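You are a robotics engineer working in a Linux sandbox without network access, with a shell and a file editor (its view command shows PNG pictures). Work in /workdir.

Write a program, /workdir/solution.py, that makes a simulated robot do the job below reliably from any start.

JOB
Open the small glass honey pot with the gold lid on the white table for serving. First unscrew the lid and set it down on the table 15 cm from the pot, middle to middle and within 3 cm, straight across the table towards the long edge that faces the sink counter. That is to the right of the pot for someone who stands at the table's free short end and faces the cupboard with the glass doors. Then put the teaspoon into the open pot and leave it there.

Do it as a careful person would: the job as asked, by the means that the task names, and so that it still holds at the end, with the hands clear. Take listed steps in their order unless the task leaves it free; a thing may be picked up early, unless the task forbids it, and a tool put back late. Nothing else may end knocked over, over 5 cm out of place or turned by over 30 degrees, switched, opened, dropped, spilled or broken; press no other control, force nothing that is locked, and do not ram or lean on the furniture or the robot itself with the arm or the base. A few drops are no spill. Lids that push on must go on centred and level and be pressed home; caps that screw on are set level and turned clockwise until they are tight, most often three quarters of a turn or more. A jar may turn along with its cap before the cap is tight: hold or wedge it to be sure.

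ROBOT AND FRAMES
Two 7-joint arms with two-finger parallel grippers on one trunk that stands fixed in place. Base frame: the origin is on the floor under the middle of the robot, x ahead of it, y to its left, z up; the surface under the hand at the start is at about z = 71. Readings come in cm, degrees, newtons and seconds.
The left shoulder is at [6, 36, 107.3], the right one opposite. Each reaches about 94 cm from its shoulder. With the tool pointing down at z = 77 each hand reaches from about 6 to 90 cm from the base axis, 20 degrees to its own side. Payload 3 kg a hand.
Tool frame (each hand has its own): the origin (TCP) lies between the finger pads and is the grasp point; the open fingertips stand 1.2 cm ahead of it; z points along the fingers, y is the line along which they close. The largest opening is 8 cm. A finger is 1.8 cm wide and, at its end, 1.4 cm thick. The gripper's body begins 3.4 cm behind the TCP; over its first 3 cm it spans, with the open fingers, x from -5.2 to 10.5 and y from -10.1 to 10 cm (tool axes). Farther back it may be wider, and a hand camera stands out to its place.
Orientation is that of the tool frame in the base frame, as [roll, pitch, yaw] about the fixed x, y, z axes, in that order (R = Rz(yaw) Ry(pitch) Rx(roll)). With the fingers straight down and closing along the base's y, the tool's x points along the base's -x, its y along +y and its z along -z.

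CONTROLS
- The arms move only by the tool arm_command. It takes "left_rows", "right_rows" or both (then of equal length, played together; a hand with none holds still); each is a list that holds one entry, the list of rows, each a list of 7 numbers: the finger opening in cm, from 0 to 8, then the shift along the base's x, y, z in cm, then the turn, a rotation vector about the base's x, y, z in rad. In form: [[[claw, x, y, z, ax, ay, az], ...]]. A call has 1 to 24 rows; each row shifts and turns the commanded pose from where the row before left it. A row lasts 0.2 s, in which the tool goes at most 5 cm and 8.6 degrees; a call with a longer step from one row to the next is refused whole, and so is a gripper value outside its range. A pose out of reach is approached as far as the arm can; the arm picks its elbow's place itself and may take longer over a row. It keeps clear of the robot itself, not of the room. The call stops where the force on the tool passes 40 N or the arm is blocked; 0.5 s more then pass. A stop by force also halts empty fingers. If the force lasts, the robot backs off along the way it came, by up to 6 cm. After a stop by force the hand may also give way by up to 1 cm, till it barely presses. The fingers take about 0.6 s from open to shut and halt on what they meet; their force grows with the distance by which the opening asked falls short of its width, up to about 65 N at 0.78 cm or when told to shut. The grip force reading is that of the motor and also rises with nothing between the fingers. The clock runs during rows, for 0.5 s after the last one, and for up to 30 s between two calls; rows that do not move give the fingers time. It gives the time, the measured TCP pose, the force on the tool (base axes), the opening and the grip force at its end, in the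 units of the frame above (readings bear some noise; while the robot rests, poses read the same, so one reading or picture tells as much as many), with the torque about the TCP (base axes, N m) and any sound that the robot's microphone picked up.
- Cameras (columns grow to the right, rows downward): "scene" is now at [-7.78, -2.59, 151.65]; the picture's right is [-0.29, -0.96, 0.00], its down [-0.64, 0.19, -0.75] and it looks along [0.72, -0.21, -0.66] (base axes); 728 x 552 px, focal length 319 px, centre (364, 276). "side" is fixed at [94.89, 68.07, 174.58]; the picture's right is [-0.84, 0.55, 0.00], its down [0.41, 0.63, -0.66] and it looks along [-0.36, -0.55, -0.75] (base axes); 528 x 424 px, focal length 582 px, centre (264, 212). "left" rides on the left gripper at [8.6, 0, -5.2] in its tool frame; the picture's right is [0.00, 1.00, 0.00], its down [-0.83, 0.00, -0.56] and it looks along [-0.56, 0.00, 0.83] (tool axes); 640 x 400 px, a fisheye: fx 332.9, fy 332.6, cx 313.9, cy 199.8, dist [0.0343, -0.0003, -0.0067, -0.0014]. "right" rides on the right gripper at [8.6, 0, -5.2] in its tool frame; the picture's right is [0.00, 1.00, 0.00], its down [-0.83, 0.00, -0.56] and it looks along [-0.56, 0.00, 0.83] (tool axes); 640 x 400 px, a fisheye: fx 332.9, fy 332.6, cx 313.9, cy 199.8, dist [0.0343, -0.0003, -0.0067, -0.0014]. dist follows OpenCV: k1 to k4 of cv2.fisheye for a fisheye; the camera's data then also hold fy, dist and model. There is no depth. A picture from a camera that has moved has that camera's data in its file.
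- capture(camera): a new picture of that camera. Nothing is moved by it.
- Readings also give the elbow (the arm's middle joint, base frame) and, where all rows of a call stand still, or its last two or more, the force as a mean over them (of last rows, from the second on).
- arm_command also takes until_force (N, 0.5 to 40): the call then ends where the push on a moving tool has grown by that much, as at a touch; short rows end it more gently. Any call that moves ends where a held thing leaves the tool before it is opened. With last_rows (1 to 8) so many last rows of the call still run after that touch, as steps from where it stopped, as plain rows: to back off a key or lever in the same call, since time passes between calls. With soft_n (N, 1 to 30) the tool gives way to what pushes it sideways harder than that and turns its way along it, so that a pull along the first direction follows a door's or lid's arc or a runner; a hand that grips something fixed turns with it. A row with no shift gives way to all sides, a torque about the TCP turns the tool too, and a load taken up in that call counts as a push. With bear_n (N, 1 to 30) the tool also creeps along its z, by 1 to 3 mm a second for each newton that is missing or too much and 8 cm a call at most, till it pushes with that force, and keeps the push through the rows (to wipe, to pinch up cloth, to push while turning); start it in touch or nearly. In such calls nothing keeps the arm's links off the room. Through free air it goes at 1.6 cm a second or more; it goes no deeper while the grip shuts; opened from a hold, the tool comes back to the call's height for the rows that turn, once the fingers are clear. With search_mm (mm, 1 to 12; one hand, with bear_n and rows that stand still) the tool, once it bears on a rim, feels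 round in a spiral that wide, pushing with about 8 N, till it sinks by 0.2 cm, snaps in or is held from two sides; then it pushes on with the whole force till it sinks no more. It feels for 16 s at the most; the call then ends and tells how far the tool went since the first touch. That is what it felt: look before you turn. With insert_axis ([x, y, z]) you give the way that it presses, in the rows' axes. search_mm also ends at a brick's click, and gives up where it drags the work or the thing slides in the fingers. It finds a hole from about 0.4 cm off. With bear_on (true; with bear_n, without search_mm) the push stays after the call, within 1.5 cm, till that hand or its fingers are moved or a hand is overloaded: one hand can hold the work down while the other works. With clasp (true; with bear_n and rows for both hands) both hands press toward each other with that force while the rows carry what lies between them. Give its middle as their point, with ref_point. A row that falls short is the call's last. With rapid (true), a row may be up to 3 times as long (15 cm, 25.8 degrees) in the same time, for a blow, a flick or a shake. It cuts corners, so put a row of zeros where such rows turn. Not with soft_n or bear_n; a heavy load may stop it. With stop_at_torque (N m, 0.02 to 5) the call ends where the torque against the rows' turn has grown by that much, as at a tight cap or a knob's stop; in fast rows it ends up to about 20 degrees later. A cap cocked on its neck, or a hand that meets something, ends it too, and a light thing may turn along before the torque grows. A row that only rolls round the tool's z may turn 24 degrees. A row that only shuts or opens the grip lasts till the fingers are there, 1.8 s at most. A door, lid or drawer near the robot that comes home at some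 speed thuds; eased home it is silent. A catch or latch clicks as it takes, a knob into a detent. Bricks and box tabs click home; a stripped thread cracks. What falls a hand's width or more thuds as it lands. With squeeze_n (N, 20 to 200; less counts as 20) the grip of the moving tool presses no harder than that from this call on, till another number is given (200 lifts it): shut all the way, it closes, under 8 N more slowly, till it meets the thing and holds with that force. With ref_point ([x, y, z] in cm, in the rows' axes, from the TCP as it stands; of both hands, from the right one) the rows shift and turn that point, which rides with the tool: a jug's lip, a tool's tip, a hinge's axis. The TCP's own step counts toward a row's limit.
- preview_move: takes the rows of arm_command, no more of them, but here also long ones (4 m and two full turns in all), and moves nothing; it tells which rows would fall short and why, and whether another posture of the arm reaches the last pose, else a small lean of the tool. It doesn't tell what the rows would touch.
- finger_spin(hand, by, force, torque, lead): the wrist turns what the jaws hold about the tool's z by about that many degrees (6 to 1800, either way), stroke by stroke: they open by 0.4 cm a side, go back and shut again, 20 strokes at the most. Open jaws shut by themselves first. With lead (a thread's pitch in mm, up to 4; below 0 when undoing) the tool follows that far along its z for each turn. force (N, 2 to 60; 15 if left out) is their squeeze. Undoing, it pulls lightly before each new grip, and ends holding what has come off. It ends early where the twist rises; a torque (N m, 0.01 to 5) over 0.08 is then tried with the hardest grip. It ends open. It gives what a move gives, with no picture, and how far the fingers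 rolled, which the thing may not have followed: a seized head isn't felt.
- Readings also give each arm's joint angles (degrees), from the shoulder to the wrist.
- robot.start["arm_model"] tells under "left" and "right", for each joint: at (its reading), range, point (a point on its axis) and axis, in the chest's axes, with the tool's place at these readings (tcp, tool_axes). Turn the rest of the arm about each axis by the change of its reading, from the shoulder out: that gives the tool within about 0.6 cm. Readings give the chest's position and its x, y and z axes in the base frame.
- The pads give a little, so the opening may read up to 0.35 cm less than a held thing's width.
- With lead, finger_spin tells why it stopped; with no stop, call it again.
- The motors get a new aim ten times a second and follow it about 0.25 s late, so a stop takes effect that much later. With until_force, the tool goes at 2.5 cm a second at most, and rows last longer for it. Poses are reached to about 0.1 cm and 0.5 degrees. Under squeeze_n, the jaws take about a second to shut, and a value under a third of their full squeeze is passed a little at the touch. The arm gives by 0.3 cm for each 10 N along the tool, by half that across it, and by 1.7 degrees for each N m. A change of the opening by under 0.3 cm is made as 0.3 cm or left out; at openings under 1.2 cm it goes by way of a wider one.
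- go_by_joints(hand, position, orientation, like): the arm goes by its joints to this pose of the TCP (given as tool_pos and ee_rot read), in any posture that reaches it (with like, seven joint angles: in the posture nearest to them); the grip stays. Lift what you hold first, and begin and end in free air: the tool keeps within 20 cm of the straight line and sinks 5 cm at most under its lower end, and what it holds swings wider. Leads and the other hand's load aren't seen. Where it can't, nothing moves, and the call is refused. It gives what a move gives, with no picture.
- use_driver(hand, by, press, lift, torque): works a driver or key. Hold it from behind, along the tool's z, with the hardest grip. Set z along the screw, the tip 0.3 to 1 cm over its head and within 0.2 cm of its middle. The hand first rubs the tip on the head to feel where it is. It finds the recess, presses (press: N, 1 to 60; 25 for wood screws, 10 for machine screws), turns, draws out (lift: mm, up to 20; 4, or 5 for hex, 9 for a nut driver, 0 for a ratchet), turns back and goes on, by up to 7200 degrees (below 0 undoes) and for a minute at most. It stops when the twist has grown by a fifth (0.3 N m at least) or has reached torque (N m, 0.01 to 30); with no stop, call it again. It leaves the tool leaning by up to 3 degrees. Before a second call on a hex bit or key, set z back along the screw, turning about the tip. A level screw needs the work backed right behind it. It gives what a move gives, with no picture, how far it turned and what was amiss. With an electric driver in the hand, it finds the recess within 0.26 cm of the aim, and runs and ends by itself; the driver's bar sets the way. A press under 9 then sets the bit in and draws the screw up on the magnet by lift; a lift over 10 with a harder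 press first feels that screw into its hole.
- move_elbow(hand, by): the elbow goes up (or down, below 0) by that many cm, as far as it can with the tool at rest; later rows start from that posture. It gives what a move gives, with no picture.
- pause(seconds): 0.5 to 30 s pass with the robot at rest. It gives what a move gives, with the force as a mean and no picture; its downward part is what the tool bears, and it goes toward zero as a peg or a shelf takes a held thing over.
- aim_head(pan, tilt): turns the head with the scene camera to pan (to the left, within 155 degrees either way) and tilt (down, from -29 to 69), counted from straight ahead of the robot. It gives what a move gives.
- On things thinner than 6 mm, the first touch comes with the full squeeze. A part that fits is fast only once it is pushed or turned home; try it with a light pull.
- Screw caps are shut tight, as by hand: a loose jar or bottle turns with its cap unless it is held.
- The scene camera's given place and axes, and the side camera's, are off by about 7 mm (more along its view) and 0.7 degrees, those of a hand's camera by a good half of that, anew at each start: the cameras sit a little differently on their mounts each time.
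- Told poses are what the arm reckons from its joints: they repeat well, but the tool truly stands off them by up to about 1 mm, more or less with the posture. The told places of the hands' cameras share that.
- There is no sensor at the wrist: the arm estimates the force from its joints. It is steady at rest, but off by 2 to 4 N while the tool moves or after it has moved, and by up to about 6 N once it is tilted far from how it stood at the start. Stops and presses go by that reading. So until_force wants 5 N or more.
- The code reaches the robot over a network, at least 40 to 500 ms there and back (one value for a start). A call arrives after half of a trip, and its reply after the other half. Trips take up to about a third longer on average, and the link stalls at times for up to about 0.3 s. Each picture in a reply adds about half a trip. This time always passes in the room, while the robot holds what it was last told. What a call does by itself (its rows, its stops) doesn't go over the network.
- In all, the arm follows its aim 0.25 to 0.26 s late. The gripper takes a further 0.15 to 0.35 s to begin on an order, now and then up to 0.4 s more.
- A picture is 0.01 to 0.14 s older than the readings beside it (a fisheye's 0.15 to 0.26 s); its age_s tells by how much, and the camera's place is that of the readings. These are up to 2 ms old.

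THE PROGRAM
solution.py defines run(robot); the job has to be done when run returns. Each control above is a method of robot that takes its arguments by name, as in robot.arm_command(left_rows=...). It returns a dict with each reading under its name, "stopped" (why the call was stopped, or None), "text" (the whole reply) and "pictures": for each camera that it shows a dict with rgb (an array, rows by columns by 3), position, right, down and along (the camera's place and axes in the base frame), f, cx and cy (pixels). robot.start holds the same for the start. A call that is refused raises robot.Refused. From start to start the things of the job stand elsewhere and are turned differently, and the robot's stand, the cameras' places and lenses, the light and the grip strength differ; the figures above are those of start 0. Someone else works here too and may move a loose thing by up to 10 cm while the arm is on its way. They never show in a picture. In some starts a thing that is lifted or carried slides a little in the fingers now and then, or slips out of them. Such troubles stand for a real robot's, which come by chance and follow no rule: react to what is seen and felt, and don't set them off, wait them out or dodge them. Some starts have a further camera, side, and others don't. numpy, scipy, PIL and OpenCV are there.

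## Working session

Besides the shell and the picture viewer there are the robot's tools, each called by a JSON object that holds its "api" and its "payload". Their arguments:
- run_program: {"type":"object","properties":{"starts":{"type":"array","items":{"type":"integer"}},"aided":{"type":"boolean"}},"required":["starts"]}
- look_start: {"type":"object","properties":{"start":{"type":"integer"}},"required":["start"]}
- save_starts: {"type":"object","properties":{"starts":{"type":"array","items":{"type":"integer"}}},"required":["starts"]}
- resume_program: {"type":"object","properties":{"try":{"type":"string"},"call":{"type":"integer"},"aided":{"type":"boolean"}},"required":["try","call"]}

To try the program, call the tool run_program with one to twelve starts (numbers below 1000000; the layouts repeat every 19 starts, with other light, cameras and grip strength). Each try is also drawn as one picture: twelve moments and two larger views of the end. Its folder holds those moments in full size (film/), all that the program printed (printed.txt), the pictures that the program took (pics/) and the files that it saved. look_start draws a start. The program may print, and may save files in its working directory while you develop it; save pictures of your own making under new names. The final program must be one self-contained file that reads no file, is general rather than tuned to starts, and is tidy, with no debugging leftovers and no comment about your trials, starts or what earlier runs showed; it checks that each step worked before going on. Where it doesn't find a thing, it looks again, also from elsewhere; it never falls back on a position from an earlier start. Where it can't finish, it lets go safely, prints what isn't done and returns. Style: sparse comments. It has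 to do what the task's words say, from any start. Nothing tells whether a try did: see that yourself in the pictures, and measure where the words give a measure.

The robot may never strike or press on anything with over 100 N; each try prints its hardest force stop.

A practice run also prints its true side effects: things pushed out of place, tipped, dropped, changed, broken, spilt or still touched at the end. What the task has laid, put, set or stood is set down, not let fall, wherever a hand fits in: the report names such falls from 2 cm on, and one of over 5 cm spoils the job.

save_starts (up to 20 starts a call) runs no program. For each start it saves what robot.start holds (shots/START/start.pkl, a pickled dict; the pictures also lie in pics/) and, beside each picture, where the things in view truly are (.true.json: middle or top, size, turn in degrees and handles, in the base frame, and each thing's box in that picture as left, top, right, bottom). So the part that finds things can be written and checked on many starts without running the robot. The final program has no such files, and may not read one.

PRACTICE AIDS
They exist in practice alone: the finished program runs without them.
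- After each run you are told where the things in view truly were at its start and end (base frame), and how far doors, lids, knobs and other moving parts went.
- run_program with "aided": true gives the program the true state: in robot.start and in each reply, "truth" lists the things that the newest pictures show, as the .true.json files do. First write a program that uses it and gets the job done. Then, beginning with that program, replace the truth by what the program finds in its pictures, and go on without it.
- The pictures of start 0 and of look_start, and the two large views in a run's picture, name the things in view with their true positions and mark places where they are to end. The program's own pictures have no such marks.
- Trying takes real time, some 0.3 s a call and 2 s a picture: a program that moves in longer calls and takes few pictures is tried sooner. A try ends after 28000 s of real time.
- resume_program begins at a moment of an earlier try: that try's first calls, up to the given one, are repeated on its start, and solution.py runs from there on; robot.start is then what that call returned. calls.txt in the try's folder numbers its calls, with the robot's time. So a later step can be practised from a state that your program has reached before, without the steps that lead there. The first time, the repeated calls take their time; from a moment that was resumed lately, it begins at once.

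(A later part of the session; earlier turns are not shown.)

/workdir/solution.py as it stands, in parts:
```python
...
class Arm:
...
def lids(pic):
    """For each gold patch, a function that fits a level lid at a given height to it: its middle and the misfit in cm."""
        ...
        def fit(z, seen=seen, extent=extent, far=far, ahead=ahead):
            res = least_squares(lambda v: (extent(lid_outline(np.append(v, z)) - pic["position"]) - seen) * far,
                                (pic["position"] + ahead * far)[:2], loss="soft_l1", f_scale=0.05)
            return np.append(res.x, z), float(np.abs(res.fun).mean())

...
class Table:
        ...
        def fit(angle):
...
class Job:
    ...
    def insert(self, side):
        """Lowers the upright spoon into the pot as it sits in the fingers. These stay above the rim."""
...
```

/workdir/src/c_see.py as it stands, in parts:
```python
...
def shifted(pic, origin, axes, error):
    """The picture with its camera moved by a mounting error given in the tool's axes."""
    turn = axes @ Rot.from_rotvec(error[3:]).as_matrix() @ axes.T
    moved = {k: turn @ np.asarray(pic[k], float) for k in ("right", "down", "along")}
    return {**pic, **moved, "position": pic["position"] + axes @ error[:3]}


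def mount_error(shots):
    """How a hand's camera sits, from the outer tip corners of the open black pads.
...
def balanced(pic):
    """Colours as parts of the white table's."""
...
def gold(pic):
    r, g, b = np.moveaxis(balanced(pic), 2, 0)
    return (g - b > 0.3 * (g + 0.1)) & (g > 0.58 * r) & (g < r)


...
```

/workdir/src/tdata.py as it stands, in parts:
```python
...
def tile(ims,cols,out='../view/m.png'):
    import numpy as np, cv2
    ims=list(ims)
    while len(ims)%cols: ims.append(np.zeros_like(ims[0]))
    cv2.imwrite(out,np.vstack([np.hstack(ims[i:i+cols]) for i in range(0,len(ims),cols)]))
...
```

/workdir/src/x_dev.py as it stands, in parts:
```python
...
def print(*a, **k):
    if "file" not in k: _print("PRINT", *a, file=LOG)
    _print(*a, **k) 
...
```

View /workdir/runs/019_start1013/film.png

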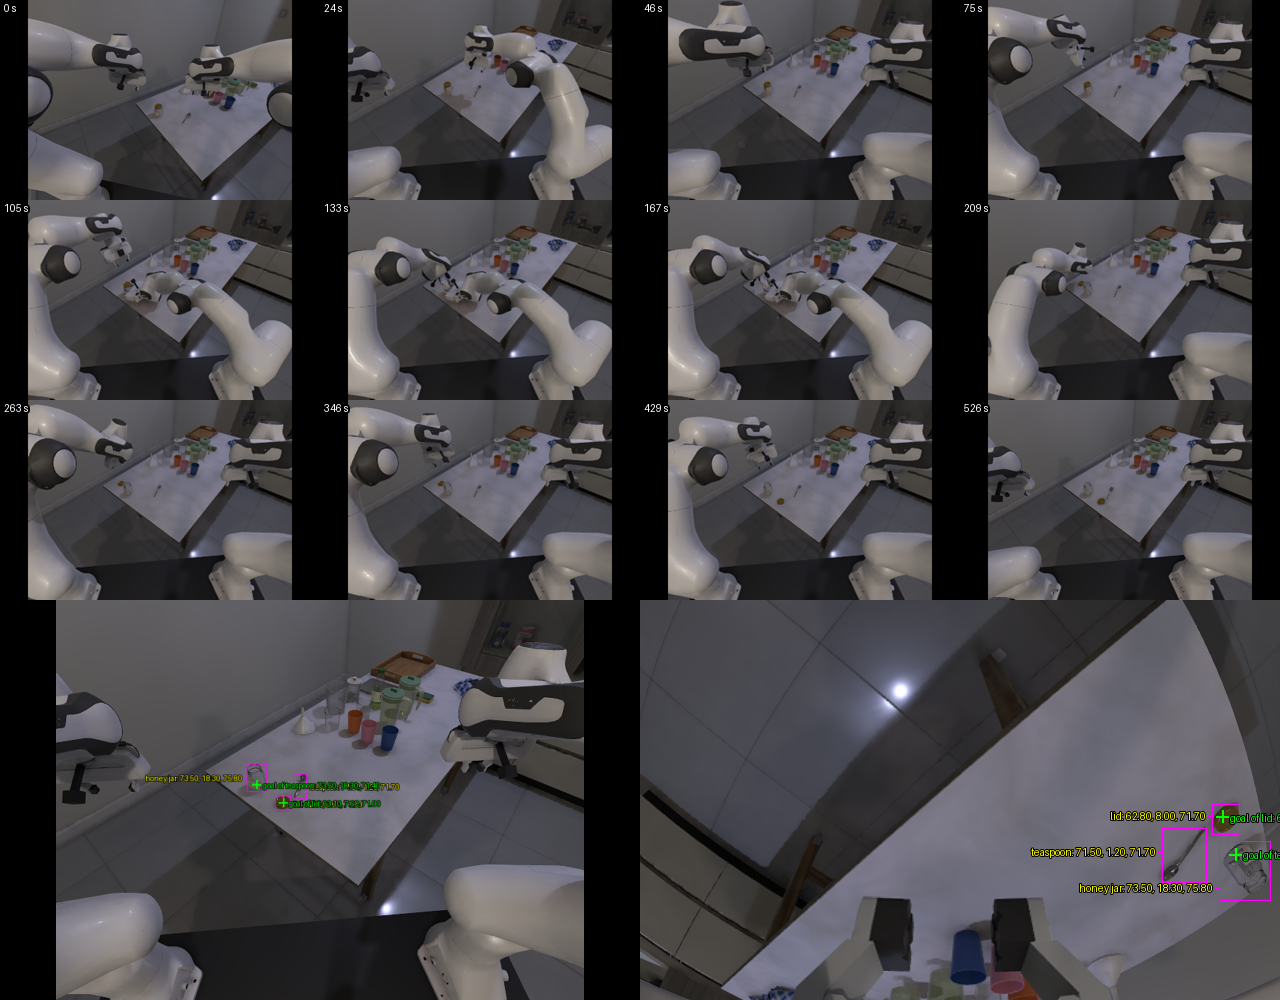

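```bash
cd /workdir/runs/019_start1013; ls; ls pics | head -100; head -120 calls.txt | cut -c1-200; cat ../../src/t16.py; cat ../../src/x_dev.py
```

```text
calls.txt
film
film.png
pics
printed.txt
solution.py
000_left.json
000_left.png
000_right.json
000_right.png
000_scene.json
000_scene.png
000_side.json
000_side.png
007_left.json
007_left.png
008_right.json
008_right.png
009_scene.json
009_scene.png
015_right.json
015_right.png
024_left.json
024_left.png
031_left.json
031_left.png
040_left.json
040_left.png
041_right.json
041_right.png
042_scene.json
042_scene.png
048_left.json
048_left.png
055_left.json
055_left.png
062_left.json
062_left.png
071_right.json
071_right.png
078_right.json
078_right.png
080_right.json
080_right.png
083_right.json
083_right.png
091_left.json
091_left.png
149_left.json
149_left.png
156_left.json
156_left.png
162_left.json
162_left.png
169_left.json
169_left.png
176_left.json
176_left.png
182_left.json
182_left.png
189_left.json
189_left.png
195_left.json
195_left.png
202_left.json
202_left.png
209_left.json
209_left.png
215_left.json
215_left.png
222_left.json
222_left.png
228_left.json
228_left.png
234_left.json
234_left.png
241_left.json
241_left.png
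245_left.json
245_left.png
252_left.json
252_left.png
258_left.json
258_left.png
265_left.json
265_left.png
269_left.json
269_left.png
275_left.json
275_left.png
280_left.json
280_left.png
297_left.json
297_left.png
304_left.json
304_left.png
310_left.json
310_left.png
316_left.json
316_left.png
322_left.json
322_left.png
329_left.json
329_left.png
335_left.json
335_left.png
1 1.6 s go_by_joints
2 4.0 s go_by_joints
3 5.8 s go_by_joints
4 8.2 s go_by_joints
5 9.5 s aim_head
6 9.6 s capture
7 9.9 s capture
8 10.1 s capture
9 16.4 s go_by_joints
10 19.7 s go_by_joints
11 19.8 s preview_move
12 21.2 s arm_command
13 21.3 s capture
14 24.0 s arm_command
15 25.4 s arm_command
16 29.3 s go_by_joints
17 32.7 s go_by_joints
18 32.8 s preview_move
19 33.9 s arm_command
20 34.0 s capture
21 35.2 s arm_command
22 36.4 s arm_command
23 37.2 s go_by_joints
24 37.3 s preview_move
25 38.5 s arm_command
26 38.7 s capture
27 39.9 s arm_command
28 41.4 s arm_command
29 44.6 s go_by_joints
30 46.4 s go_by_joints
31 49.0 s go_by_joints
32 50.1 s aim_head
33 50.2 s capture
34 50.4 s capture
35 50.6 s capture
36 53.1 s go_by_joints
37 55.9 s go_by_joints
38 56.0 s preview_move
39 57.3 s arm_command
40 57.6 s capture
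41 58.7 s arm_command
42 60.2 s arm_command
43 61.7 s go_by_joints
44 61.8 s preview_move
45 63.0 s arm_command
46 63.1 s capture
47 64.2 s arm_command
48 65.7 s arm_command
49 68.4 s go_by_joints
50 68.5 s preview_move
51 70.9 s arm_command
52 71.1 s capture
53 72.9 s arm_command
54 75.3 s arm_command
55 78.6 s go_by_joints
56 82.9 s go_by_joints
57 83.0 s preview_move
58 84.3 s arm_command
59 84.5 s capture
60 85.7 s arm_command
61 87.1 s arm_command
62 91.0 s go_by_joints
63 91.2 s preview_move
64 92.9 s arm_command
65 93.0 s capture
66 94.9 s arm_command
67 95.0 s capture
68 96.1 s arm_command
69 96.2 s capture
70 99.2 s arm_command
71 101.0 s arm_command
72 104.7 s go_by_joints
73 104.8 s preview_move
74 107.0 s arm_command
75 108.6 s arm_command
76 108.7 s capture
77 109.8 s arm_command
78 111.2 s arm_command
79 112.9 s arm_command
80 116.2 s arm_command
81 117.6 s arm_command
82 118.9 s arm_command
83 121.0 s arm_command
84 123.2 s arm_command
85 124.9 s arm_command
86 128.2 s arm_command
87 129.6 s arm_command
88 130.8 s arm_command
89 133.3 s arm_command
90 135.6 s arm_command
91 137.3 s arm_command
92 140.6 s arm_command
93 142.0 s arm_command
94 143.2 s arm_command
95 145.7 s arm_command
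96 148.0 s arm_command
97 149.7 s arm_command
98 152.7 s arm_command
99 154.2 s arm_command
100 155.4 s arm_command
101 157.9 s arm_command
102 160.2 s arm_command
103 161.9 s arm_command
104 165.2 s arm_command
105 166.7 s arm_command
106 168.1 s arm_command
107 168.9 s arm_command
108 170.6 s arm_command
109 172.4 s arm_command
110 176.6 s arm_command
111 177.6 s arm_command
112 178.8 s arm_command
113 181.3 s arm_command
114 183.9 s go_by_joints
115 185.2 s arm_command
116 187.2 s arm_command
117 189.8 s arm_command
118 194.1 s go_by_joints
119 197.0 s go_by_joints
120 197.2 s preview_move
from tdata import *
import sys
lib(globals())
A=[d for d in shots(sys.argv[1],sys.argv[2])]
A=A[int(sys.argv[3]):int(sys.argv[4]):int(sys.argv[5]) if sys.argv[5:] else 1]
tile([label(d,str(d['truth']['teaspoon'])) for d in A],3 if len(A)>4 else 2)


import pickle, time
np.set_printoptions(precision=2, suppress=True, linewidth=220)
LOG = open("log.txt", "w")
DATA = []
TRUTH = {}
def log(*a):
    print(*a, file=LOG); LOG.flush()
_print = print
def print(*a, **k):
    if "file" not in k: _print("PRINT", *a, file=LOG)
    _print(*a, **k) 
def true(name):
    t = TRUTH.get(name)
    return None if t is None else np.array([*t["centre"], t["yaw"], t["tilt"]])
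N = [0]
_call = Bot.call
def call(self, name, **args):
    r = _call(self, name, **args); N[0] += 1
    for t in r.get("truth", []):
        if "centre" in t: TRUTH[t["name"]] = t
    side = args.get("hand") or ("left" if "left_rows" in args else "right" if "right_rows" in args else args.get("camera"))
    msg = f"{N[0]} {self.now['clock']:.0f}s {name[:5]} {side}"
    if side in SIDES and name != "capture":
        rows = args.get(side + "_rows")
        msg += f" n{len(rows[0]) if rows else ''} {self.place(side)} w {self.read(side, 'gripper_width')} F {self.read(side, 'contact_force')} q {np.round(self.read(side, 'joint angles'))}"
    if name == "preview_move":
        msg = msg[:24] + ("" if "every row is in reach" in r["text"] else " PREVIEW " + r["text"][:400])
    if r.get("stopped"): msg += " STOP " + r["stopped"][:110]
    for k in r:
        if "sound" in k or "hear" in k: msg += f" SOUND {r[k]}"
    log("   ", msg)
    return r
Bot.call = call
_pic = Bot.picture
def picture(self, side):
    import sys
    pic = _pic(self, side)
    names = [sys._getframe(k).f_code.co_name for k in range(1, 7)]
    pic["n"] = N[0]
    DATA.append(dict(n=N[0], tag=[n for n in names if n not in ("wrapper", "<listcomp>", "<genexpr>")][:3], side=side, pic=pic, frame=self.frame(side), claw=self.claw[side],
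                     truth={k: true(k) for k in ("honey jar", "lid", "teaspoon")}))
    return pic
Bot.picture = picture
def traced(owner, name, show=lambda r: r):
    f = getattr(owner, name) if not isinstance(owner, dict) else owner[name]
    def wrapper(*a, **k):
        t = time.process_time()
        r = f(*a, **k)
        log(f"{name} ({time.process_time() - t:.1f}s) ->", show(r))
        return r
    owner.__setitem__(name, wrapper) if isinstance(owner, dict) else setattr(owner, name, wrapper)
if OVERRIDE:
    POT_SURE = STANDING_SURE = HELD_SURE = 0.5
    def pot_near(pic, guess, reach, rings=None):
        t = true("honey jar"); return t[:2], float(gap(t, guess) < reach)
    def spoon_in_pot(pic, pot):
        t = true("teaspoon"); return float(gap(t, pot) < 3 and t[2] > 74)
    def spoon_held(pic, p, R):
        c = R.T @ (true("teaspoon")[:3] - p)
        g = lattice((3, 0.05), (50, 0.5)).reshape(-1, 2)
        d = np.linalg.norm(held_point([0, 0, 0.68], g[:, 0], g[:, 1]) - c, axis=1)
        return g[d.argmin()], float(d.min() < 1)
G = globals()
traced(G, "pot_near", lambda r: (r, true("honey jar")))
traced(G, "spoon_in_pot", lambda r: (r, true("teaspoon")))
traced(G, "spoon_held")
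traced(G, "spoon_near", lambda r: (r, true("teaspoon")))
traced(G, "spoons_in", lambda r: [(round(float(s), 2), v) for s, v in r[:3]])
traced(Job, "lid_in", lambda r: (r, true("lid")))
traced(Job, "begin", lambda r: f"{r.side} cost {r.cost:.1f} {r.index} {np.round(r.path[1:], 1).tolist()}")
for n in ("opening", "unscrewing", "lid_carry", "shifting"):
    if n != "unscrewing": traced(Planner, n, lambda r: [round(float(p[0]), 1) for p in r[:3]])
_go = Bot.go
def go(self, side, *keys, **k):
    pull = k.get("step") == 0.22
    T = lambda: self.read(OTHER[side], "contact_force")[2] - self.read(side, "contact_force")[2]
    t = T()
    _go(self, side, *keys, **k)
    if pull: log(f"pull {T() - t:.1f}")
Bot.go = go
_run = run
def run(robot):
    try:
        _run(robot)
    finally:
        log("END", {k: true(k) for k in ("honey jar", "lid", "teaspoon")})
        pickle.dump(DATA, open("data.pkl", "wb"))
```

```bash
cd /workdir/src; cat tdata.py; cat ../runs/019_start1013/pics/149_left.json; cat > t23.py <<'EOF'
import sys, json, glob, numpy as np, cv2
sys.path.insert(0,'/workdir')
import importlib.util
spec=importlib.util.spec_from_file_location('sol','/workdir/solution.py'); S=importlib.util.module_from_spec(spec); spec.loader.exec_module(S)
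np.set_printoptions(precision=2,suppress=True)
def load(f):
    j=json.load(open(f[:-4]+'.json'))
    p={k:(np.array(v,float) if isinstance(v,list) else v) for k,v in j.items()}
    p['rgb']=cv2.imread(f)[...,::-1].copy()
    return p
if __name__=='__main__':
    run=sys.argv[1]
    ims=[]
    for f in sorted(glob.glob(f'/workdir/runs/{run}/pics/*.png')):
        p=load(f)
        out=[(fit(z)) for fit in S.lids(p) for z in S.LID_LEVELS]
        out=sorted(out,key=lambda o:o[1])[:2]
        print(f[-14:],[(o[0],round(o[1],3)) for o in out])
EOF
python t23.py 019_start1013
```

```text
import pickle, glob
def load():
    D={}
    for f in glob.glob('../runs/00[45]_start*/**/data.pkl',recursive=True):
        D[int(f.split('start')[1].split('/')[0])]=pickle.load(open(f,'rb'))
    return dict(sorted(D.items()))
def tile(ims,cols,out='../view/m.png'):
    import numpy as np, cv2
    ims=list(ims)
    while len(ims)%cols: ims.append(np.zeros_like(ims[0]))
    cv2.imwrite(out,np.vstack([np.hstack(ims[i:i+cols]) for i in range(0,len(ims),cols)]))
def u8(im):
    import numpy as np
    return np.clip(im*(230/np.percentile(im,99)),0,255).astype(np.uint8)[...,::-1].copy()
def surveys():
    D={}
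    for f in glob.glob('../runs/01[01]_start*/**/survey.pkl',recursive=True):
        D[int(f.split('start')[1].split('/')[0])]=pickle.load(open(f,'rb'))
    return dict(sorted(D.items()))
def lib(g,files=('a_base','b_cam','c_see','c2_table','c3_spoon','d0_grasp','d1_pot','d_plan','e_bot','f_job')):
    import os
    for f in files:
        if os.path.exists(f+'.py'): exec(compile(open(f+'.py').read(),f+'.py','exec'),g)
    g['np'].set_printoptions(precision=2,suppress=True,linewidth=200)
    g['tpose']=lambda n,h:(g['np'].array(n[h+'_tool_pos']), g['Rot'].from_euler('xyz',n[h+'_ee_rot'],degrees=True).as_matrix())
def views(g,d):
    out=[]
    for h in ('left','right'):
        e=g['mount_error']([(d['start']['pictures'][h],*g['tpose'](d['start'],h)),(d[h],*g['tpose'](d['now'],h))])
        if e is None: print('mount fail',h); e=g['np'].zeros(6)
        out.append(g['shifted'](d[h],*g['tpose'](d['now'],h),e))
    return out+[d['scene']]
def shots(pattern='01[2-9]_start*',tag=None):
    import os
    for f in sorted(glob.glob(f'../runs/{pattern}/data.pkl')):
        for d in pickle.load(open(f,'rb')):
            d['run']=f.split('/')[2]
            if tag is None or tag in d['tag']: yield d
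def label(d,text=''):
    import cv2
    im=u8(d['pic']['rgb']); cv2.putText(im,f"{d['run']} {d['n']} {text}",(5,15),0,0.5,(0,255,0),1); return im
{"position": [73.27, 18.08, 103.23], "right": [-0.5011, 0.8654, -0.0015], "down": [0.8196, 0.4751, 0.3203], "along": [0.2779, 0.1593, -0.9473], "f": 332.9, "cx": 313.9, "cy": 199.8, "fy": 332.6, "dist": [0.0343, -0.0003, -0.0067, -0.0014], "model": "fisheye", "age_s": 0.216}s/000_left.png [(array([73.24, 19.36, 80.22]), 0.114), (array([79.68, 16.7 , 71.68]), 0.431)]
/000_right.png [(array([73.65, 18.14, 80.22]), 0.06), (array([78.65, 25.49, 71.68]), 0.6)]
/000_scene.png [(array([73.8 , 18.19, 80.22]), 0.105), (array([83.34, 20.1 , 71.68]), 0.21)]
s/000_side.png [(array([73.32, 17.83, 80.22]), 0.055), (array([74.65, 10.24, 71.68]), 0.377)]
s/007_left.png [(array([73.28, 18.77, 80.22]), 0.089), (array([80.89, 19.06, 71.68]), 0.441)]
/008_right.png [(array([73.71, 18.18, 80.22]), 0.068), (array([166.3 , -82.33,  80.22]), 0.426)]
/009_scene.png [(array([73.32, 17.59, 80.22]), 0.107), (array([82.96, 19.79, 71.68]), 0.186)]
/015_right.png [(array([73.51, 17.85, 80.22]), 0.032), (array([75.64, 25.58, 71.68]), 0.816)]
s/024_left.png [(array([74.04, 18.79, 80.22]), 0.175), (array([75.06, 18.85, 71.68]), 0.637)]
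s/031_left.png [(array([74.06, 18.76, 80.22]), 0.271), (array([75.24, 18.82, 71.68]), 0.746)]
s/040_left.png [(array([73.31, 18.78, 80.22]), 0.07), (array([80.87, 19.07, 71.68]), 0.454)]
/041_right.png [(array([73.75, 18.2 , 80.22]), 0.05), (array([165.26, -81.38,  80.22]), 0.442)]
/042_scene.png [(array([73.29, 17.61, 80.22]), 0.105), (array([82.95, 19.79, 71.68]), 0.189)]
s/048_left.png [(array([74.29, 18.47, 80.22]), 0.252), (array([75.36, 17.93, 71.68]), 0.76)]
s/055_left.png [(array([73.5 , 18.7 , 80.22]), 0.207), (array([78.07, 18.88, 71.68]), 0.728)]
s/062_left.png [(array([74.02, 18.64, 80.22]), 0.186), (array([70.36, 20.6 , 71.68]), 0.75)]
/071_right.png [(array([73.69, 18.2 , 80.22]), 0.057), (array([78.7 , 25.59, 71.68]), 0.826)]
/078_right.png [(array([73.38, 18.21, 80.22]), 0.029), (array([76.32, 23.77, 71.68]), 0.822)]
/080_right.png [(array([73.45, 18.14, 80.22]), 0.061), (array([81.18, 31.52, 71.68]), 1.289)]
/083_right.png [(array([73.42, 18.17, 80.22]), 0.058), (array([79.28, 28.31, 71.68]), 1.311)]
s/091_left.png [(array([73.12, 17.34, 80.22]), 0.124), (array([68.71, 12.52, 71.68]), 1.099)]
s/149_left.png [(array([84.89, 26.46, 71.68]), 0.119), (array([82.53, 24.64, 80.22]), 1.143)]
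s/156_left.png [(array([85.48, 25.93, 71.68]), 0.228), (array([86.1 , 27.41, 80.22]), 2.753)]
s/162_left.png [(array([85.33, 25.87, 71.68]), 0.121), (array([83.47, 25.94, 80.22]), 1.17)]
s/169_left.png [(array([85.23, 25.67, 71.68]), 0.238), (array([86.48, 26.53, 80.22]), 2.743)]
s/176_left.png [(array([84.65, 26.42, 71.68]), 0.142), (array([82.79, 24.5 , 80.22]), 1.183)]
s/182_left.png [(array([85.45, 25.9 , 71.68]), 0.235), (array([86.04, 27.33, 80.22]), 2.752)]
s/189_left.png [(array([85.23, 25.71, 71.68]), 0.116), (array([83.94, 25.82, 80.22]), 1.188)]
s/195_left.png [(array([85.5 , 25.81, 71.68]), 0.25), (array([86.09, 27.06, 80.22]), 2.826)]
s/202_left.png [(array([84.46, 26.25, 71.68]), 0.137), (array([83.19, 24.28, 80.22]), 1.19)]
s/209_left.png [(array([84.68, 26.27, 71.68]), 0.259), (array([84.99, 24.98, 80.22]), 2.805)]
s/215_left.png [(array([85.08, 25.4 , 71.68]), 0.094), (array([84.38, 25.41, 80.22]), 1.179)]
s/222_left.png [(array([85.2 , 25.63, 71.68]), 0.251), (array([86.35, 26.31, 80.22]), 2.816)]
s/228_left.png [(array([84.9 , 25.27, 71.68]), 0.071), (array([84.75, 25.15, 80.22]), 1.158)]
s/234_left.png [(array([84.89, 25.64, 71.68]), 0.245), (array([86.32, 25.57, 80.22]), 2.773)]
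s/241_left.png [(array([85.22, 26.41, 71.68]), 0.094), (array([80.95, 25.05, 80.22]), 1.082)]
s/245_left.png [(array([84.93, 25.76, 71.68]), 0.26), (array([86.51, 25.9 , 80.22]), 2.798)]
s/252_left.png [(array([84.58, 25.46, 71.68]), 0.08), (array([84.37, 25.12, 80.22]), 1.161)]
s/258_left.png [(array([85.15, 25.63, 71.68]), 0.261), (array([86.14, 26.26, 80.22]), 2.845)]
s/265_left.png [(array([84.97, 26.49, 71.68]), 0.104), (array([81.02, 23.81, 80.22]), 1.085)]
s/269_left.png [(array([84.92, 25.8 , 71.68]), 0.225), (array([85.09, 25.66, 80.22]), 2.583)]
s/275_left.png [(array([85.4 , 26.22, 71.68]), 0.119), (array([81.48, 26.52, 80.22]), 1.122)]
s/280_left.png [(array([86.13, 26.69, 71.68]), 0.164), (array([183.1 , -85.23,  71.68]), 0.966)]
s/297_left.png [(array([63.29,  9.52, 71.68]), 0.083), (array([63.64, 10.38, 80.22]), 1.139)]
s/304_left.png [(array([62.8 ,  9.2 , 71.68]), 0.242), (array([61.65,  8.99, 80.22]), 2.833)]
s/310_left.png [(array([63.49,  9.2 , 71.68]), 0.105), (array([63.94, 10.77, 80.22]), 1.147)]
s/316_left.png [(array([63.1 ,  8.64, 71.68]), 0.239), (array([62.84, 10.29, 80.22]), 2.737)]
s/322_left.png [(array([63.08,  9.56, 71.68]), 0.061), (array([63.36,  9.95, 80.22]), 1.131)]
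s/329_left.png [(array([62.51,  9.21, 71.68]), 0.246), (array([61.76,  8.38, 80.22]), 2.807)]
s/335_left.png [(array([63.52,  8.97, 71.68]), 0.101), (array([64.22, 11.15, 80.22]), 1.123)]
s/341_left.png [(array([63.04,  8.4 , 71.68]), 0.236), (array([63.6 , 10.13, 80.22]), 2.718)]
s/348_left.png [(array([62.75,  9.51, 71.68]), 0.063), (array([63.39,  9.68, 80.22]), 1.122)]
/355_right.png [(array([62.47,  8.77, 71.68]), 0.046), (array([63.98,  9.33, 80.22]), 2.223)]
s/371_left.png [(array([63.5 ,  8.14, 71.68]), 0.101), (array([64.66, 10.58, 80.22]), 1.124)]
/379_right.png []
/387_right.png []
/389_right.png []
```

```bash
cd /workdir/src; cat > t24.py <<'EOF'
from t23 import *
from tdata import tile
run=sys.argv[1]
ims=[]
for n in sys.argv[2:]:
    p=load(glob.glob(f'/workdir/runs/{run}/pics/{n}*.png')[0])
    m=S.gold(p)
    b=np.clip(S.balanced(p)*200,0,255).astype(np.uint8)[...,::-1].copy()
    c=b.copy(); c[m]=(0,255,0)
    ims+= [p['rgb'][...,::-1],b,c]
tile(ims,3)
EOF
python t24.py 019_start1013 024 156 304
```

```text
(no output)
```

View /workdir/view/m.png

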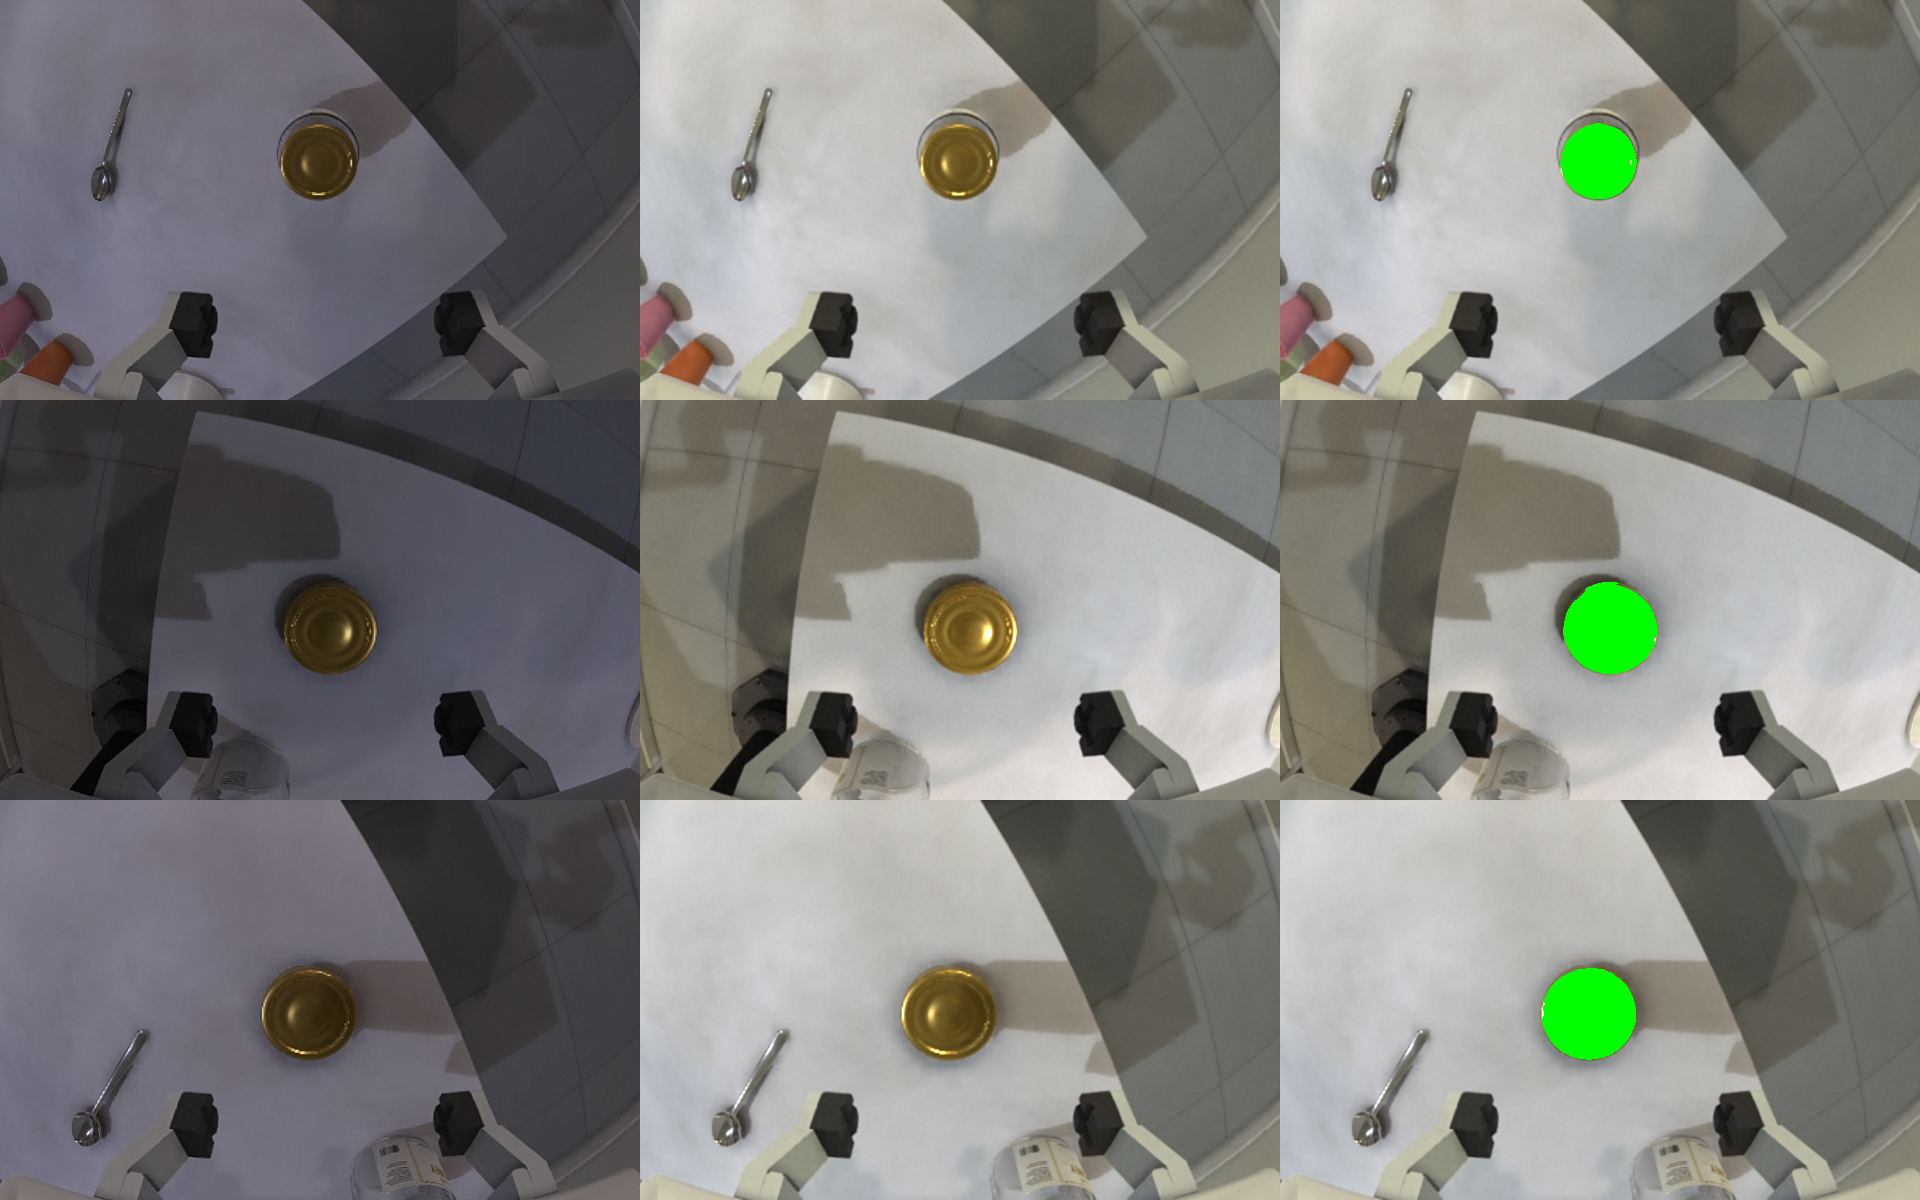

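```bash
cd /workdir/src; cat > t25.py <<'EOF'
from t23 import *
from scipy.spatial.transform import Rotation as Rot
C=np.array([[0,1,0],[-0.83,0,-0.56],[-0.56,0,0.83]],float); C/=np.linalg.norm(C,axis=1,keepdims=True)
def frame(p):
    W=np.array([p['right'],p['down'],p['along']])
    R=Rot.from_matrix(W.T@C).as_matrix()
    return p['position']-R@[8.6,0,-5.2],R
if __name__=='__main__':
    run=sys.argv[1]
    ls=S.least_squares
    def spy(f,x0,**k):
        r=ls(f,x0,**k)
        if len(x0)==6: print('   fit',r.x*np.array([0.25]*3+[0.005*57.3]*3),r.cost, f(x0)[:4]*0.4)
        return r
    S.least_squares=spy
    for side in ('left','right'):
        fs=sorted(glob.glob(f'/workdir/runs/{run}/pics/*{side}.png'))[:4]
        sh=[]
        for f in fs:
            p=load(f); sh.append((p,*frame(p)))
            if len(sh)>1: print(side,f[-14:],S.mount_error(sh))
EOF
python t25.py 019_start1013; python t25.py 019_start2001
```

```text
   fit [ 0.77 -0.43 -0.71  0.22 -0.02 -0.04] 10.640208142729051 [-25.55   0.64   1.98   1.33]
left s/007_left.png [ 0.77 -0.43 -0.71  0.   -0.   -0.  ]
   fit [ 0.77 -0.43 -0.71  0.22 -0.02 -0.04] 10.628631812293593 [-25.55   0.64   1.96   1.31]
left s/024_left.png [ 0.77 -0.43 -0.71  0.   -0.   -0.  ]
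   fit [ 0.77 -0.43 -0.71  0.22 -0.02 -0.04] 10.629413361626565 [-25.55   0.63   1.95   1.3 ]
left s/031_left.png [ 0.77 -0.43 -0.71  0.   -0.   -0.  ]
   fit [ 0.07  0.06 -0.04  0.02  0.   -0.04] 0.09977655639979247 [ 0.77 -0.43  2.93 -0.99]
right /008_right.png [ 0.07  0.06 -0.04  0.    0.   -0.  ]
   fit [ 0.07  0.06 -0.03  0.02  0.   -0.04] 0.10033352632349879 [ 0.8  -0.42  2.93 -1.  ]
right /015_right.png [ 0.07  0.06 -0.03  0.    0.   -0.  ]
   fit [ 0.07  0.06 -0.04  0.02  0.   -0.04] 0.09868708862836306 [ 0.78 -0.43  2.94 -0.99]
right /041_right.png [ 0.07  0.06 -0.04  0.    0.   -0.  ]
   fit [ 0.44  0.28 -0.25  0.13  0.02 -0.2 ] 3.0752565900866515 [ 1.25 -1.79 14.57 -4.48]
left s/007_left.png [ 0.44  0.28 -0.25  0.    0.   -0.  ]
   fit [ 0.44  0.28 -0.25  0.13  0.02 -0.2 ] 3.047376392958157 [ 1.26 -1.8  14.53 -4.46]
left s/024_left.png [ 0.44  0.28 -0.25  0.    0.   -0.  ]
   fit [ 0.44  0.28 -0.25  0.13  0.02 -0.2 ] 3.0308475349474167 [ 1.29 -1.84 14.53 -4.49]
left s/046_left.png [ 0.44  0.28 -0.25  0.    0.   -0.  ]
   fit [-0.03 -0.11 -0.58  0.05 -0.11 -0.  ] 2.8961170172873434 [-8.64 14.48  2.49 14.69]
right /008_right.png [-0.03 -0.11 -0.58  0.   -0.   -0.  ]
   fit [-0.03 -0.11 -0.58  0.05 -0.11 -0.  ] 2.8844499083319337 [-8.58 14.5   2.49 14.69]
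right /015_right.png [-0.03 -0.11 -0.58  0.   -0.   -0.  ]
   fit [-0.04 -0.11 -0.58  0.05 -0.11 -0.  ] 2.875127279752253 [-8.57 14.51  2.45 14.7 ]
right /033_right.png [-0.04 -0.11 -0.58  0.   -0.   -0.  ]
```

```bash
cd /workdir/src; cat > t26.py <<'EOF'
from t25 import *
run=sys.argv[1]
mount={}
for side in ('left','right'):
    fs=sorted(glob.glob(f'/workdir/runs/{run}/pics/*{side}.png'))[:4]
    sh=[(p,*frame(p)) for p in map(load,fs)]
    mount[side]=S.mount_error(sh)
for f in sorted(glob.glob(f'/workdir/runs/{run}/pics/*.png')):
    side=f[:-4].split('_')[-1]
    if side not in mount: continue
    p=load(f); p=S.shifted(p,*frame(p),mount[side])
    out=[(fit(z)) for fit in S.lids(p) for z in S.LID_LEVELS]
    out=sorted(out,key=lambda o:o[1])[:1]
    free=[]
    for fit in S.lids(p):
        zs=np.arange(66,86,0.1); m=[fit(z)[1] for z in zs[::5]]; z0=zs[::5][np.argmin(m)]
        zs=z0+np.arange(-.5,.5,.1); r=min([fit(z) for z in zs],key=lambda o:o[1]); free.append(r)
    free=sorted(free,key=lambda o:o[1])[:1]
    print(f[-14:],p['position'],[(o[0],round(o[1],3)) for o in out+free])
EOF
python t26.py 019_start1013
```

```text
s/000_left.png [ 43.85  30.5  115.35] [(array([73.09, 18.58, 80.22]), 0.057), (array([73.6 , 18.38, 79.6 ]), 0.046)]
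/000_right.png [ 53.62 -10.13 109.94] [(array([73.57, 18.23, 80.22]), 0.061), (array([73.26, 17.78, 80.7 ]), 0.054)]
s/007_left.png [ 38.58  16.65 116.18] [(array([73.04, 18.23, 80.22]), 0.058), (array([73.55, 18.24, 79.7 ]), 0.048)]
/008_right.png [ 38.73 -16.93 116.13] [(array([73.62, 18.26, 80.22]), 0.068), (array([72.97, 17.61, 80.9 ]), 0.055)]
/015_right.png [68.16 -1.32 97.81] [(array([73.48, 17.99, 80.22]), 0.034), (array([73.46, 17.91, 80.3 ]), 0.032)]
s/024_left.png [ 68.48  18.   104.09] [(array([73.6 , 18.28, 80.22]), 0.064), (array([73.71, 18.29, 79.7 ]), 0.017)]
s/031_left.png [68.55 17.95 98.06] [(array([73.6 , 18.28, 80.22]), 0.123), (array([73.77, 18.29, 79.4 ]), 0.015)]
s/040_left.png [ 38.6   16.66 116.23] [(array([73.07, 18.24, 80.22]), 0.04), (array([73.29, 18.25, 80.  ]), 0.038)]
/041_right.png [ 38.68 -17.03 116.21] [(array([73.65, 18.28, 80.22]), 0.05), (array([73.19, 17.82, 80.7 ]), 0.047)]
s/048_left.png [69.21 20.69 98.1 ] [(array([73.65, 18.3 , 80.22]), 0.104), (array([73.79, 18.23, 79.5 ]), 0.018)]
s/055_left.png [60.73 17.7  98.14] [(array([73.41, 18.27, 80.22]), 0.073), (array([73.68, 18.29, 79.8 ]), 0.026)]
s/062_left.png [84.42 12.72 98.15] [(array([74.14, 18.26, 80.22]), 0.057), (array([73.97, 18.36, 79.9 ]), 0.029)]
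/071_right.png [60.88  0.1  97.93] [(array([73.65, 18.32, 80.22]), 0.061), (array([73.4 , 17.95, 80.6 ]), 0.04)]
/078_right.png [65.55  3.94 97.86] [(array([73.46, 18.21, 80.22]), 0.028), (array([73.47, 18.23, 80.2 ]), 0.029)]
/080_right.png [66.55  6.29 85.4 ] [(array([73.55, 18.19, 80.22]), 0.038), (array([73.65, 18.37, 80.1 ]), 0.016)]
/083_right.png [67.81  8.69 85.38] [(array([73.51, 18.2 , 80.22]), 0.036), (array([73.59, 18.34, 80.1 ]), 0.024)]
s/091_left.png [80.28 25.7  89.08] [(array([73.33, 18.21, 80.22]), 0.049), (array([73.2 , 18.08, 80.  ]), 0.016)]
s/149_left.png [ 73.01  17.44 104.12] [(array([84.96, 25.94, 71.68]), 0.044), (array([85.09, 26.04, 71.3 ]), 0.027)]
s/156_left.png [87.8  32.54 90.52] [(array([85.26, 26.41, 71.68]), 0.085), (array([85.21, 26.27, 71.2 ]), 0.029)]
s/162_left.png [ 74.54  26.05 104.1 ] [(array([84.82, 26.1 , 71.68]), 0.049), (array([85.01, 26.1 , 71.1 ]), 0.032)]
s/169_left.png [90.79 29.69 90.55] [(array([85.31, 26.26, 71.68]), 0.1), (array([85.13, 26.15, 71.  ]), 0.043)]
s/176_left.png [ 75.61  16.34 104.06] [(array([85.05, 25.91, 71.68]), 0.064), (array([85.26, 26.13, 70.9 ]), 0.028)]
s/182_left.png [87.6  32.45 90.59] [(array([85.25, 26.38, 71.68]), 0.093), (array([85.19, 26.21, 71.1 ]), 0.031)]
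s/189_left.png [ 76.93  26.89 103.99] [(array([84.88, 26.25, 71.68]), 0.04), (array([84.98, 26.24, 71.3 ]), 0.025)]
s/195_left.png [88.16 31.72 90.48] [(array([85.29, 26.33, 71.68]), 0.106), (array([85.22, 26.18, 71.  ]), 0.032)]
s/202_left.png [ 78.32  15.84 104.12] [(array([85.14, 25.95, 71.68]), 0.055), (array([85.26, 26.12, 71.1 ]), 0.023)]
s/209_left.png [86.46 20.13 90.69] [(array([85.23, 26.03, 71.68]), 0.116), (array([85.19, 26.26, 70.8 ]), 0.026)]
s/215_left.png [ 79.4   26.27 103.99] [(array([85.03, 26.15, 71.68]), 0.02), (array([85.04, 26.15, 71.6 ]), 0.019)]
s/222_left.png [90.55 29.2  90.53] [(array([85.31, 26.23, 71.68]), 0.11), (array([85.11, 26.12, 70.9 ]), 0.035)]
s/228_left.png [ 82.23  23.86 104.03] [(array([85.19, 26.07, 71.68]), 0.022), (array([85.16, 26.05, 71.9 ]), 0.018)]
s/234_left.png [91.5  25.8  90.57] [(array([85.27, 26.13, 71.68]), 0.105), (array([85.04, 26.15, 70.9 ]), 0.037)]
s/241_left.png [ 65.3   20.23 103.99] [(array([84.89, 26.  , 71.68]), 0.033), (array([85.05, 26.04, 71.4 ]), 0.024)]
s/245_left.png [91.83 26.93 90.58] [(array([85.29, 26.23, 71.68]), 0.119), (array([85.08, 26.2 , 70.9 ]), 0.033)]
s/252_left.png [ 83.06  21.97 104.1 ] [(array([85.18, 26.11, 71.68]), 0.017), (array([85.18, 26.11, 71.7 ]), 0.016)]
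s/258_left.png [90.1  29.2  90.59] [(array([85.26, 26.23, 71.68]), 0.118), (array([85.1 , 26.14, 70.9 ]), 0.032)]
s/265_left.png [ 66.87  14.14 104.12] [(array([84.97, 25.91, 71.68]), 0.041), (array([85.23, 26.08, 71.2 ]), 0.023)]
s/269_left.png [87.53 23.06 92.2 ] [(array([85.41, 25.89, 71.68]), 0.072), (array([85.36, 25.95, 71.2 ]), 0.014)]
s/275_left.png [ 66.64  27.42 104.12] [(array([84.85, 26.09, 71.68]), 0.057), (array([85.16, 26.07, 71.1 ]), 0.025)]
s/280_left.png [75.2  25.82 84.45] [(array([85.37, 26.21, 71.68]), 0.086), (array([85.6 , 26.21, 71.3 ]), 0.019)]
s/297_left.png [ 65.24  15.16 104.14] [(array([62.71,  8.79, 71.68]), 0.033), (array([62.7 ,  8.78, 71.6 ]), 0.033)]
s/304_left.png [57.02  7.48 90.54] [(array([62.57,  8.62, 71.68]), 0.097), (array([62.74,  8.65, 71.  ]), 0.025)]
s/310_left.png [ 65.24  18.02 104.08] [(array([62.71,  8.75, 71.68]), 0.046), (array([62.69,  8.63, 71.3 ]), 0.035)]
s/316_left.png [61.33 15.52 90.61] [(array([62.55,  8.79, 71.68]), 0.097), (array([62.6 ,  8.59, 71.  ]), 0.027)]
s/322_left.png [ 65.89  12.48 104.03] [(array([62.79,  8.73, 71.68]), 0.03), (array([62.81,  8.75, 71.9 ]), 0.024)]
s/329_left.png [58.72  4.58 90.68] [(array([62.57,  8.59, 71.68]), 0.103), (array([62.69,  8.71, 71.  ]), 0.027)]
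s/335_left.png [ 66.84  20.17 104.08] [(array([62.69,  8.85, 71.68]), 0.047), (array([62.66,  8.75, 71.4 ]), 0.045)]
s/341_left.png [64.82 15.57 90.6 ] [(array([62.66,  8.8 , 71.68]), 0.095), (array([62.62,  8.62, 71.1 ]), 0.034)]
s/348_left.png [ 68.05  10.46 104.1 ] [(array([62.79,  8.73, 71.68]), 0.029), (array([62.83,  8.74, 71.9 ]), 0.026)]
/355_right.png [68.82 11.07 90.33] [(array([62.53,  8.72, 71.68]), 0.044), (array([62.49,  8.71, 71.6 ]), 0.043)]
s/371_left.png [ 68.99  20.42 104.02] [(array([62.81,  8.36, 71.68]), 0.041), (array([62.78,  8.29, 71.5 ]), 0.039)]
/379_right.png [70.88 -0.55 97.92] []
/387_right.png [73.38 -5.06 90.58] []
/389_right.png [72.92 -4.85 84.55] []
```

{"api": "save_starts", "payload": {"starts": [1013]}}

```text
shots/1013: start.pkl, pics/000_scene.true.json, pics/000_right.true.json, pics/000_left.true.json, pics/000_side.true.json
```

```bash
cd /workdir/src; cat > t27.py <<'EOF'
from t25 import *
import pickle, t25
st=pickle.load(open('/workdir/shots/1013/start.pkl','rb'))
for side in ('left','right'):
    p=st['pictures'][side]
    R=Rot.from_euler('xyz',st[side+'_ee_rot'],degrees=True).as_matrix(); P=np.array(st[side+'_tool_pos'])
    print(side, st[side+'_gripper_width'], R.T@(p['position']-P)); np.set_printoptions(precision=4)
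    C=np.array([p['right'],p['down'],p['along']])@R
    print(C)
    off=R.T@(p['position']-P)
    def fr(p):
        W=np.array([p['right'],p['down'],p['along']]); R=Rot.from_matrix(W.T@C).as_matrix(); return p['position']-R@off,R
    ls=S.least_squares
    def spy(f,x0,**k):
        r=ls(f,x0,**k)
        if len(x0)==6: print('   fit',r.x*np.array([0.25]*3+[0.005*57.3]*3),r.cost, f(x0)[:4]*0.4)
        return r
    S.least_squares=spy
    fs=sorted(glob.glob(f'/workdir/runs/019_start1013/pics/*{side}.png'))[:4]
    sh=[]
    for f in fs:
        p=load(f); sh.append((p,*fr(p)))
        print(side,f[-14:],S.mount_error(sh))
    S.least_squares=ls
EOF
python t27.py
```

```text
left 8.0 [ 8.13  0.08 -4.49]
[[ 0.0006  1.     -0.0007]
 [-0.827   0.0002 -0.5622]
 [-0.5622  0.0009  0.827 ]]
   fit [ 1.2563 -0.517  -1.3729  0.2314 -0.068  -0.0346] 30.499344955048265 [-40.672    6.8676  11.6969   8.0088]
left s/000_left.png None
   fit [ 1.2594 -0.5155 -1.3763  0.2279 -0.0681 -0.0322] 30.613782267533313 [-40.6816   6.8787  11.7942   8.0345]
left s/007_left.png None
   fit [ 1.2589 -0.5158 -1.3754  0.2283 -0.0681 -0.0324] 30.586835954105464 [-40.6796   6.8689  11.7751   8.0247]
left s/024_left.png None
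   fit [ 1.2593 -0.5155 -1.3753  0.2293 -0.068  -0.0333] 30.59501917783613 [-40.6771   6.8666  11.7831   8.0098]
left s/031_left.png None
right 8.0 [ 8.72  0.05 -5.03]
[[ 0.0001  1.     -0.0009]
 [-0.8269 -0.0004 -0.5624]
 [-0.5624  0.0008  0.8269]]
   fit [-0.0215  0.0092 -0.1684  0.0596 -0.0332 -0.0508] 0.28097947954627384 [-1.2511  4.9078  1.7442  4.3945]
right /000_right.png [-0.0215  0.0092 -0.1684  0.001  -0.0006 -0.0009]
   fit [-0.0212  0.0091 -0.1691  0.0534 -0.0333 -0.0458] 0.27450416369166125 [-1.2606  4.8929  1.7532  4.4288]
right /008_right.png [-0.0212  0.0091 -0.1691  0.0009 -0.0006 -0.0008]
   fit [-0.0219  0.0095 -0.1685  0.0552 -0.0332 -0.0474] 0.2755459877693281 [-1.2358  4.9017  1.7529  4.4207]
right /015_right.png [-0.0219  0.0095 -0.1685  0.001  -0.0006 -0.0008]
   fit [-0.0215  0.0093 -0.1689  0.0522 -0.0333 -0.0449] 0.27288428544621585 [-1.2492  4.8931  1.7554  4.4374]
right /041_right.png [-0.0215  0.0093 -0.1689  0.0009 -0.0006 -0.0008]
```

{"api": "save_starts", "payload": {"starts": [3000,3001,3002,3003,3004,3005,3006,3007,3008,3009,3010,3011,3012,3013,3014,3015,3016,3017,3018,3019]}}

```text
shots/3000: start.pkl, pics/000_scene.true.json, pics/000_right.true.json, pics/000_left.true.json, pics/000_side.true.json
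shots/3001: start.pkl, pics/000_scene.true.json, pics/000_right.true.json, pics/000_left.true.json, pics/000_side.true.json
shots/3002: start.pkl, pics/000_scene.true.json, pics/000_right.true.json, pics/000_left.true.json, pics/000_side.true.json
shots/3003: start.pkl, pics/000_scene.true.json, pics/000_right.true.json, pics/000_left.true.json, pics/000_side.true.json
shots/3004: start.pkl, pics/000_scene.true.json, pics/000_right.true.json, pics/000_left.true.json, pics/000_side.true.json
shots/3005: start.pkl, pics/000_scene.true.json, pics/000_right.true.json, pics/000_left.true.json, pics/000_side.true.json
shots/3006: start.pkl, pics/000_scene.true.json, pics/000_right.true.json, pics/000_left.true.json, pics/000_side.true.json
shots/3007: start.pkl, pics/000_scene.true.json, pics/000_right.true.json, pics/000_left.true.json, pics/000_side.true.json
shots/3008: start.pkl, pics/000_scene.true.json, pics/000_right.true.json, pics/000_left.true.json, pics/000_side.true.json
shots/3009: start.pkl, pics/000_scene.true.json, pics/000_right.true.json, pics/000_left.true.json, pics/000_side.true.json
shots/3010: start.pkl, pics/000_scene.true.json, pics/000_right.true.json, pics/000_left.true.json, pics/000_side.true.json
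shots/3011: start.pkl, pics/000_scene.true.json, pics/000_right.true.json, pics/000_left.true.json, pics/000_side.true.json
shots/3012: start.pkl, pics/000_scene.true.json, pics/000_right.true.json, pics/000_left.true.json, pics/000_side.true.json
shots/3013: start.pkl, pics/000_scene.true.json, pics/000_right.true.json, pics/000_left.true.json, pics/000_side.true.json
shots/3014: start.pkl, pics/000_scene.true.json, pics/000_right.true.json, pics/000_left.true.json, pics/000_side.true.json
shots/3015: start.pkl, pics/000_scene.true.json, pics/000_right.true.json, pics/000_left.true.json, pics/000_side.true.json
shots/3016: start.pkl, pics/000_scene.true.json, pics/000_right.true.json, pics/000_left.true.json, pics/000_side.true.json
shots/3017: start.pkl, pics/000_scene.true.json, pics/000_right.true.json, pics/000_left.true.json, pics/000_side.true.json
shots/3018: start.pkl, pics/000_scene.true.json, pics/000_right.true.json, pics/000_left.true.json, pics/000_side.true.json
shots/3019: start.pkl, pics/000_scene.true.json, pics/000_right.true.json, pics/000_left.true.json, pics/000_side.true.json
```

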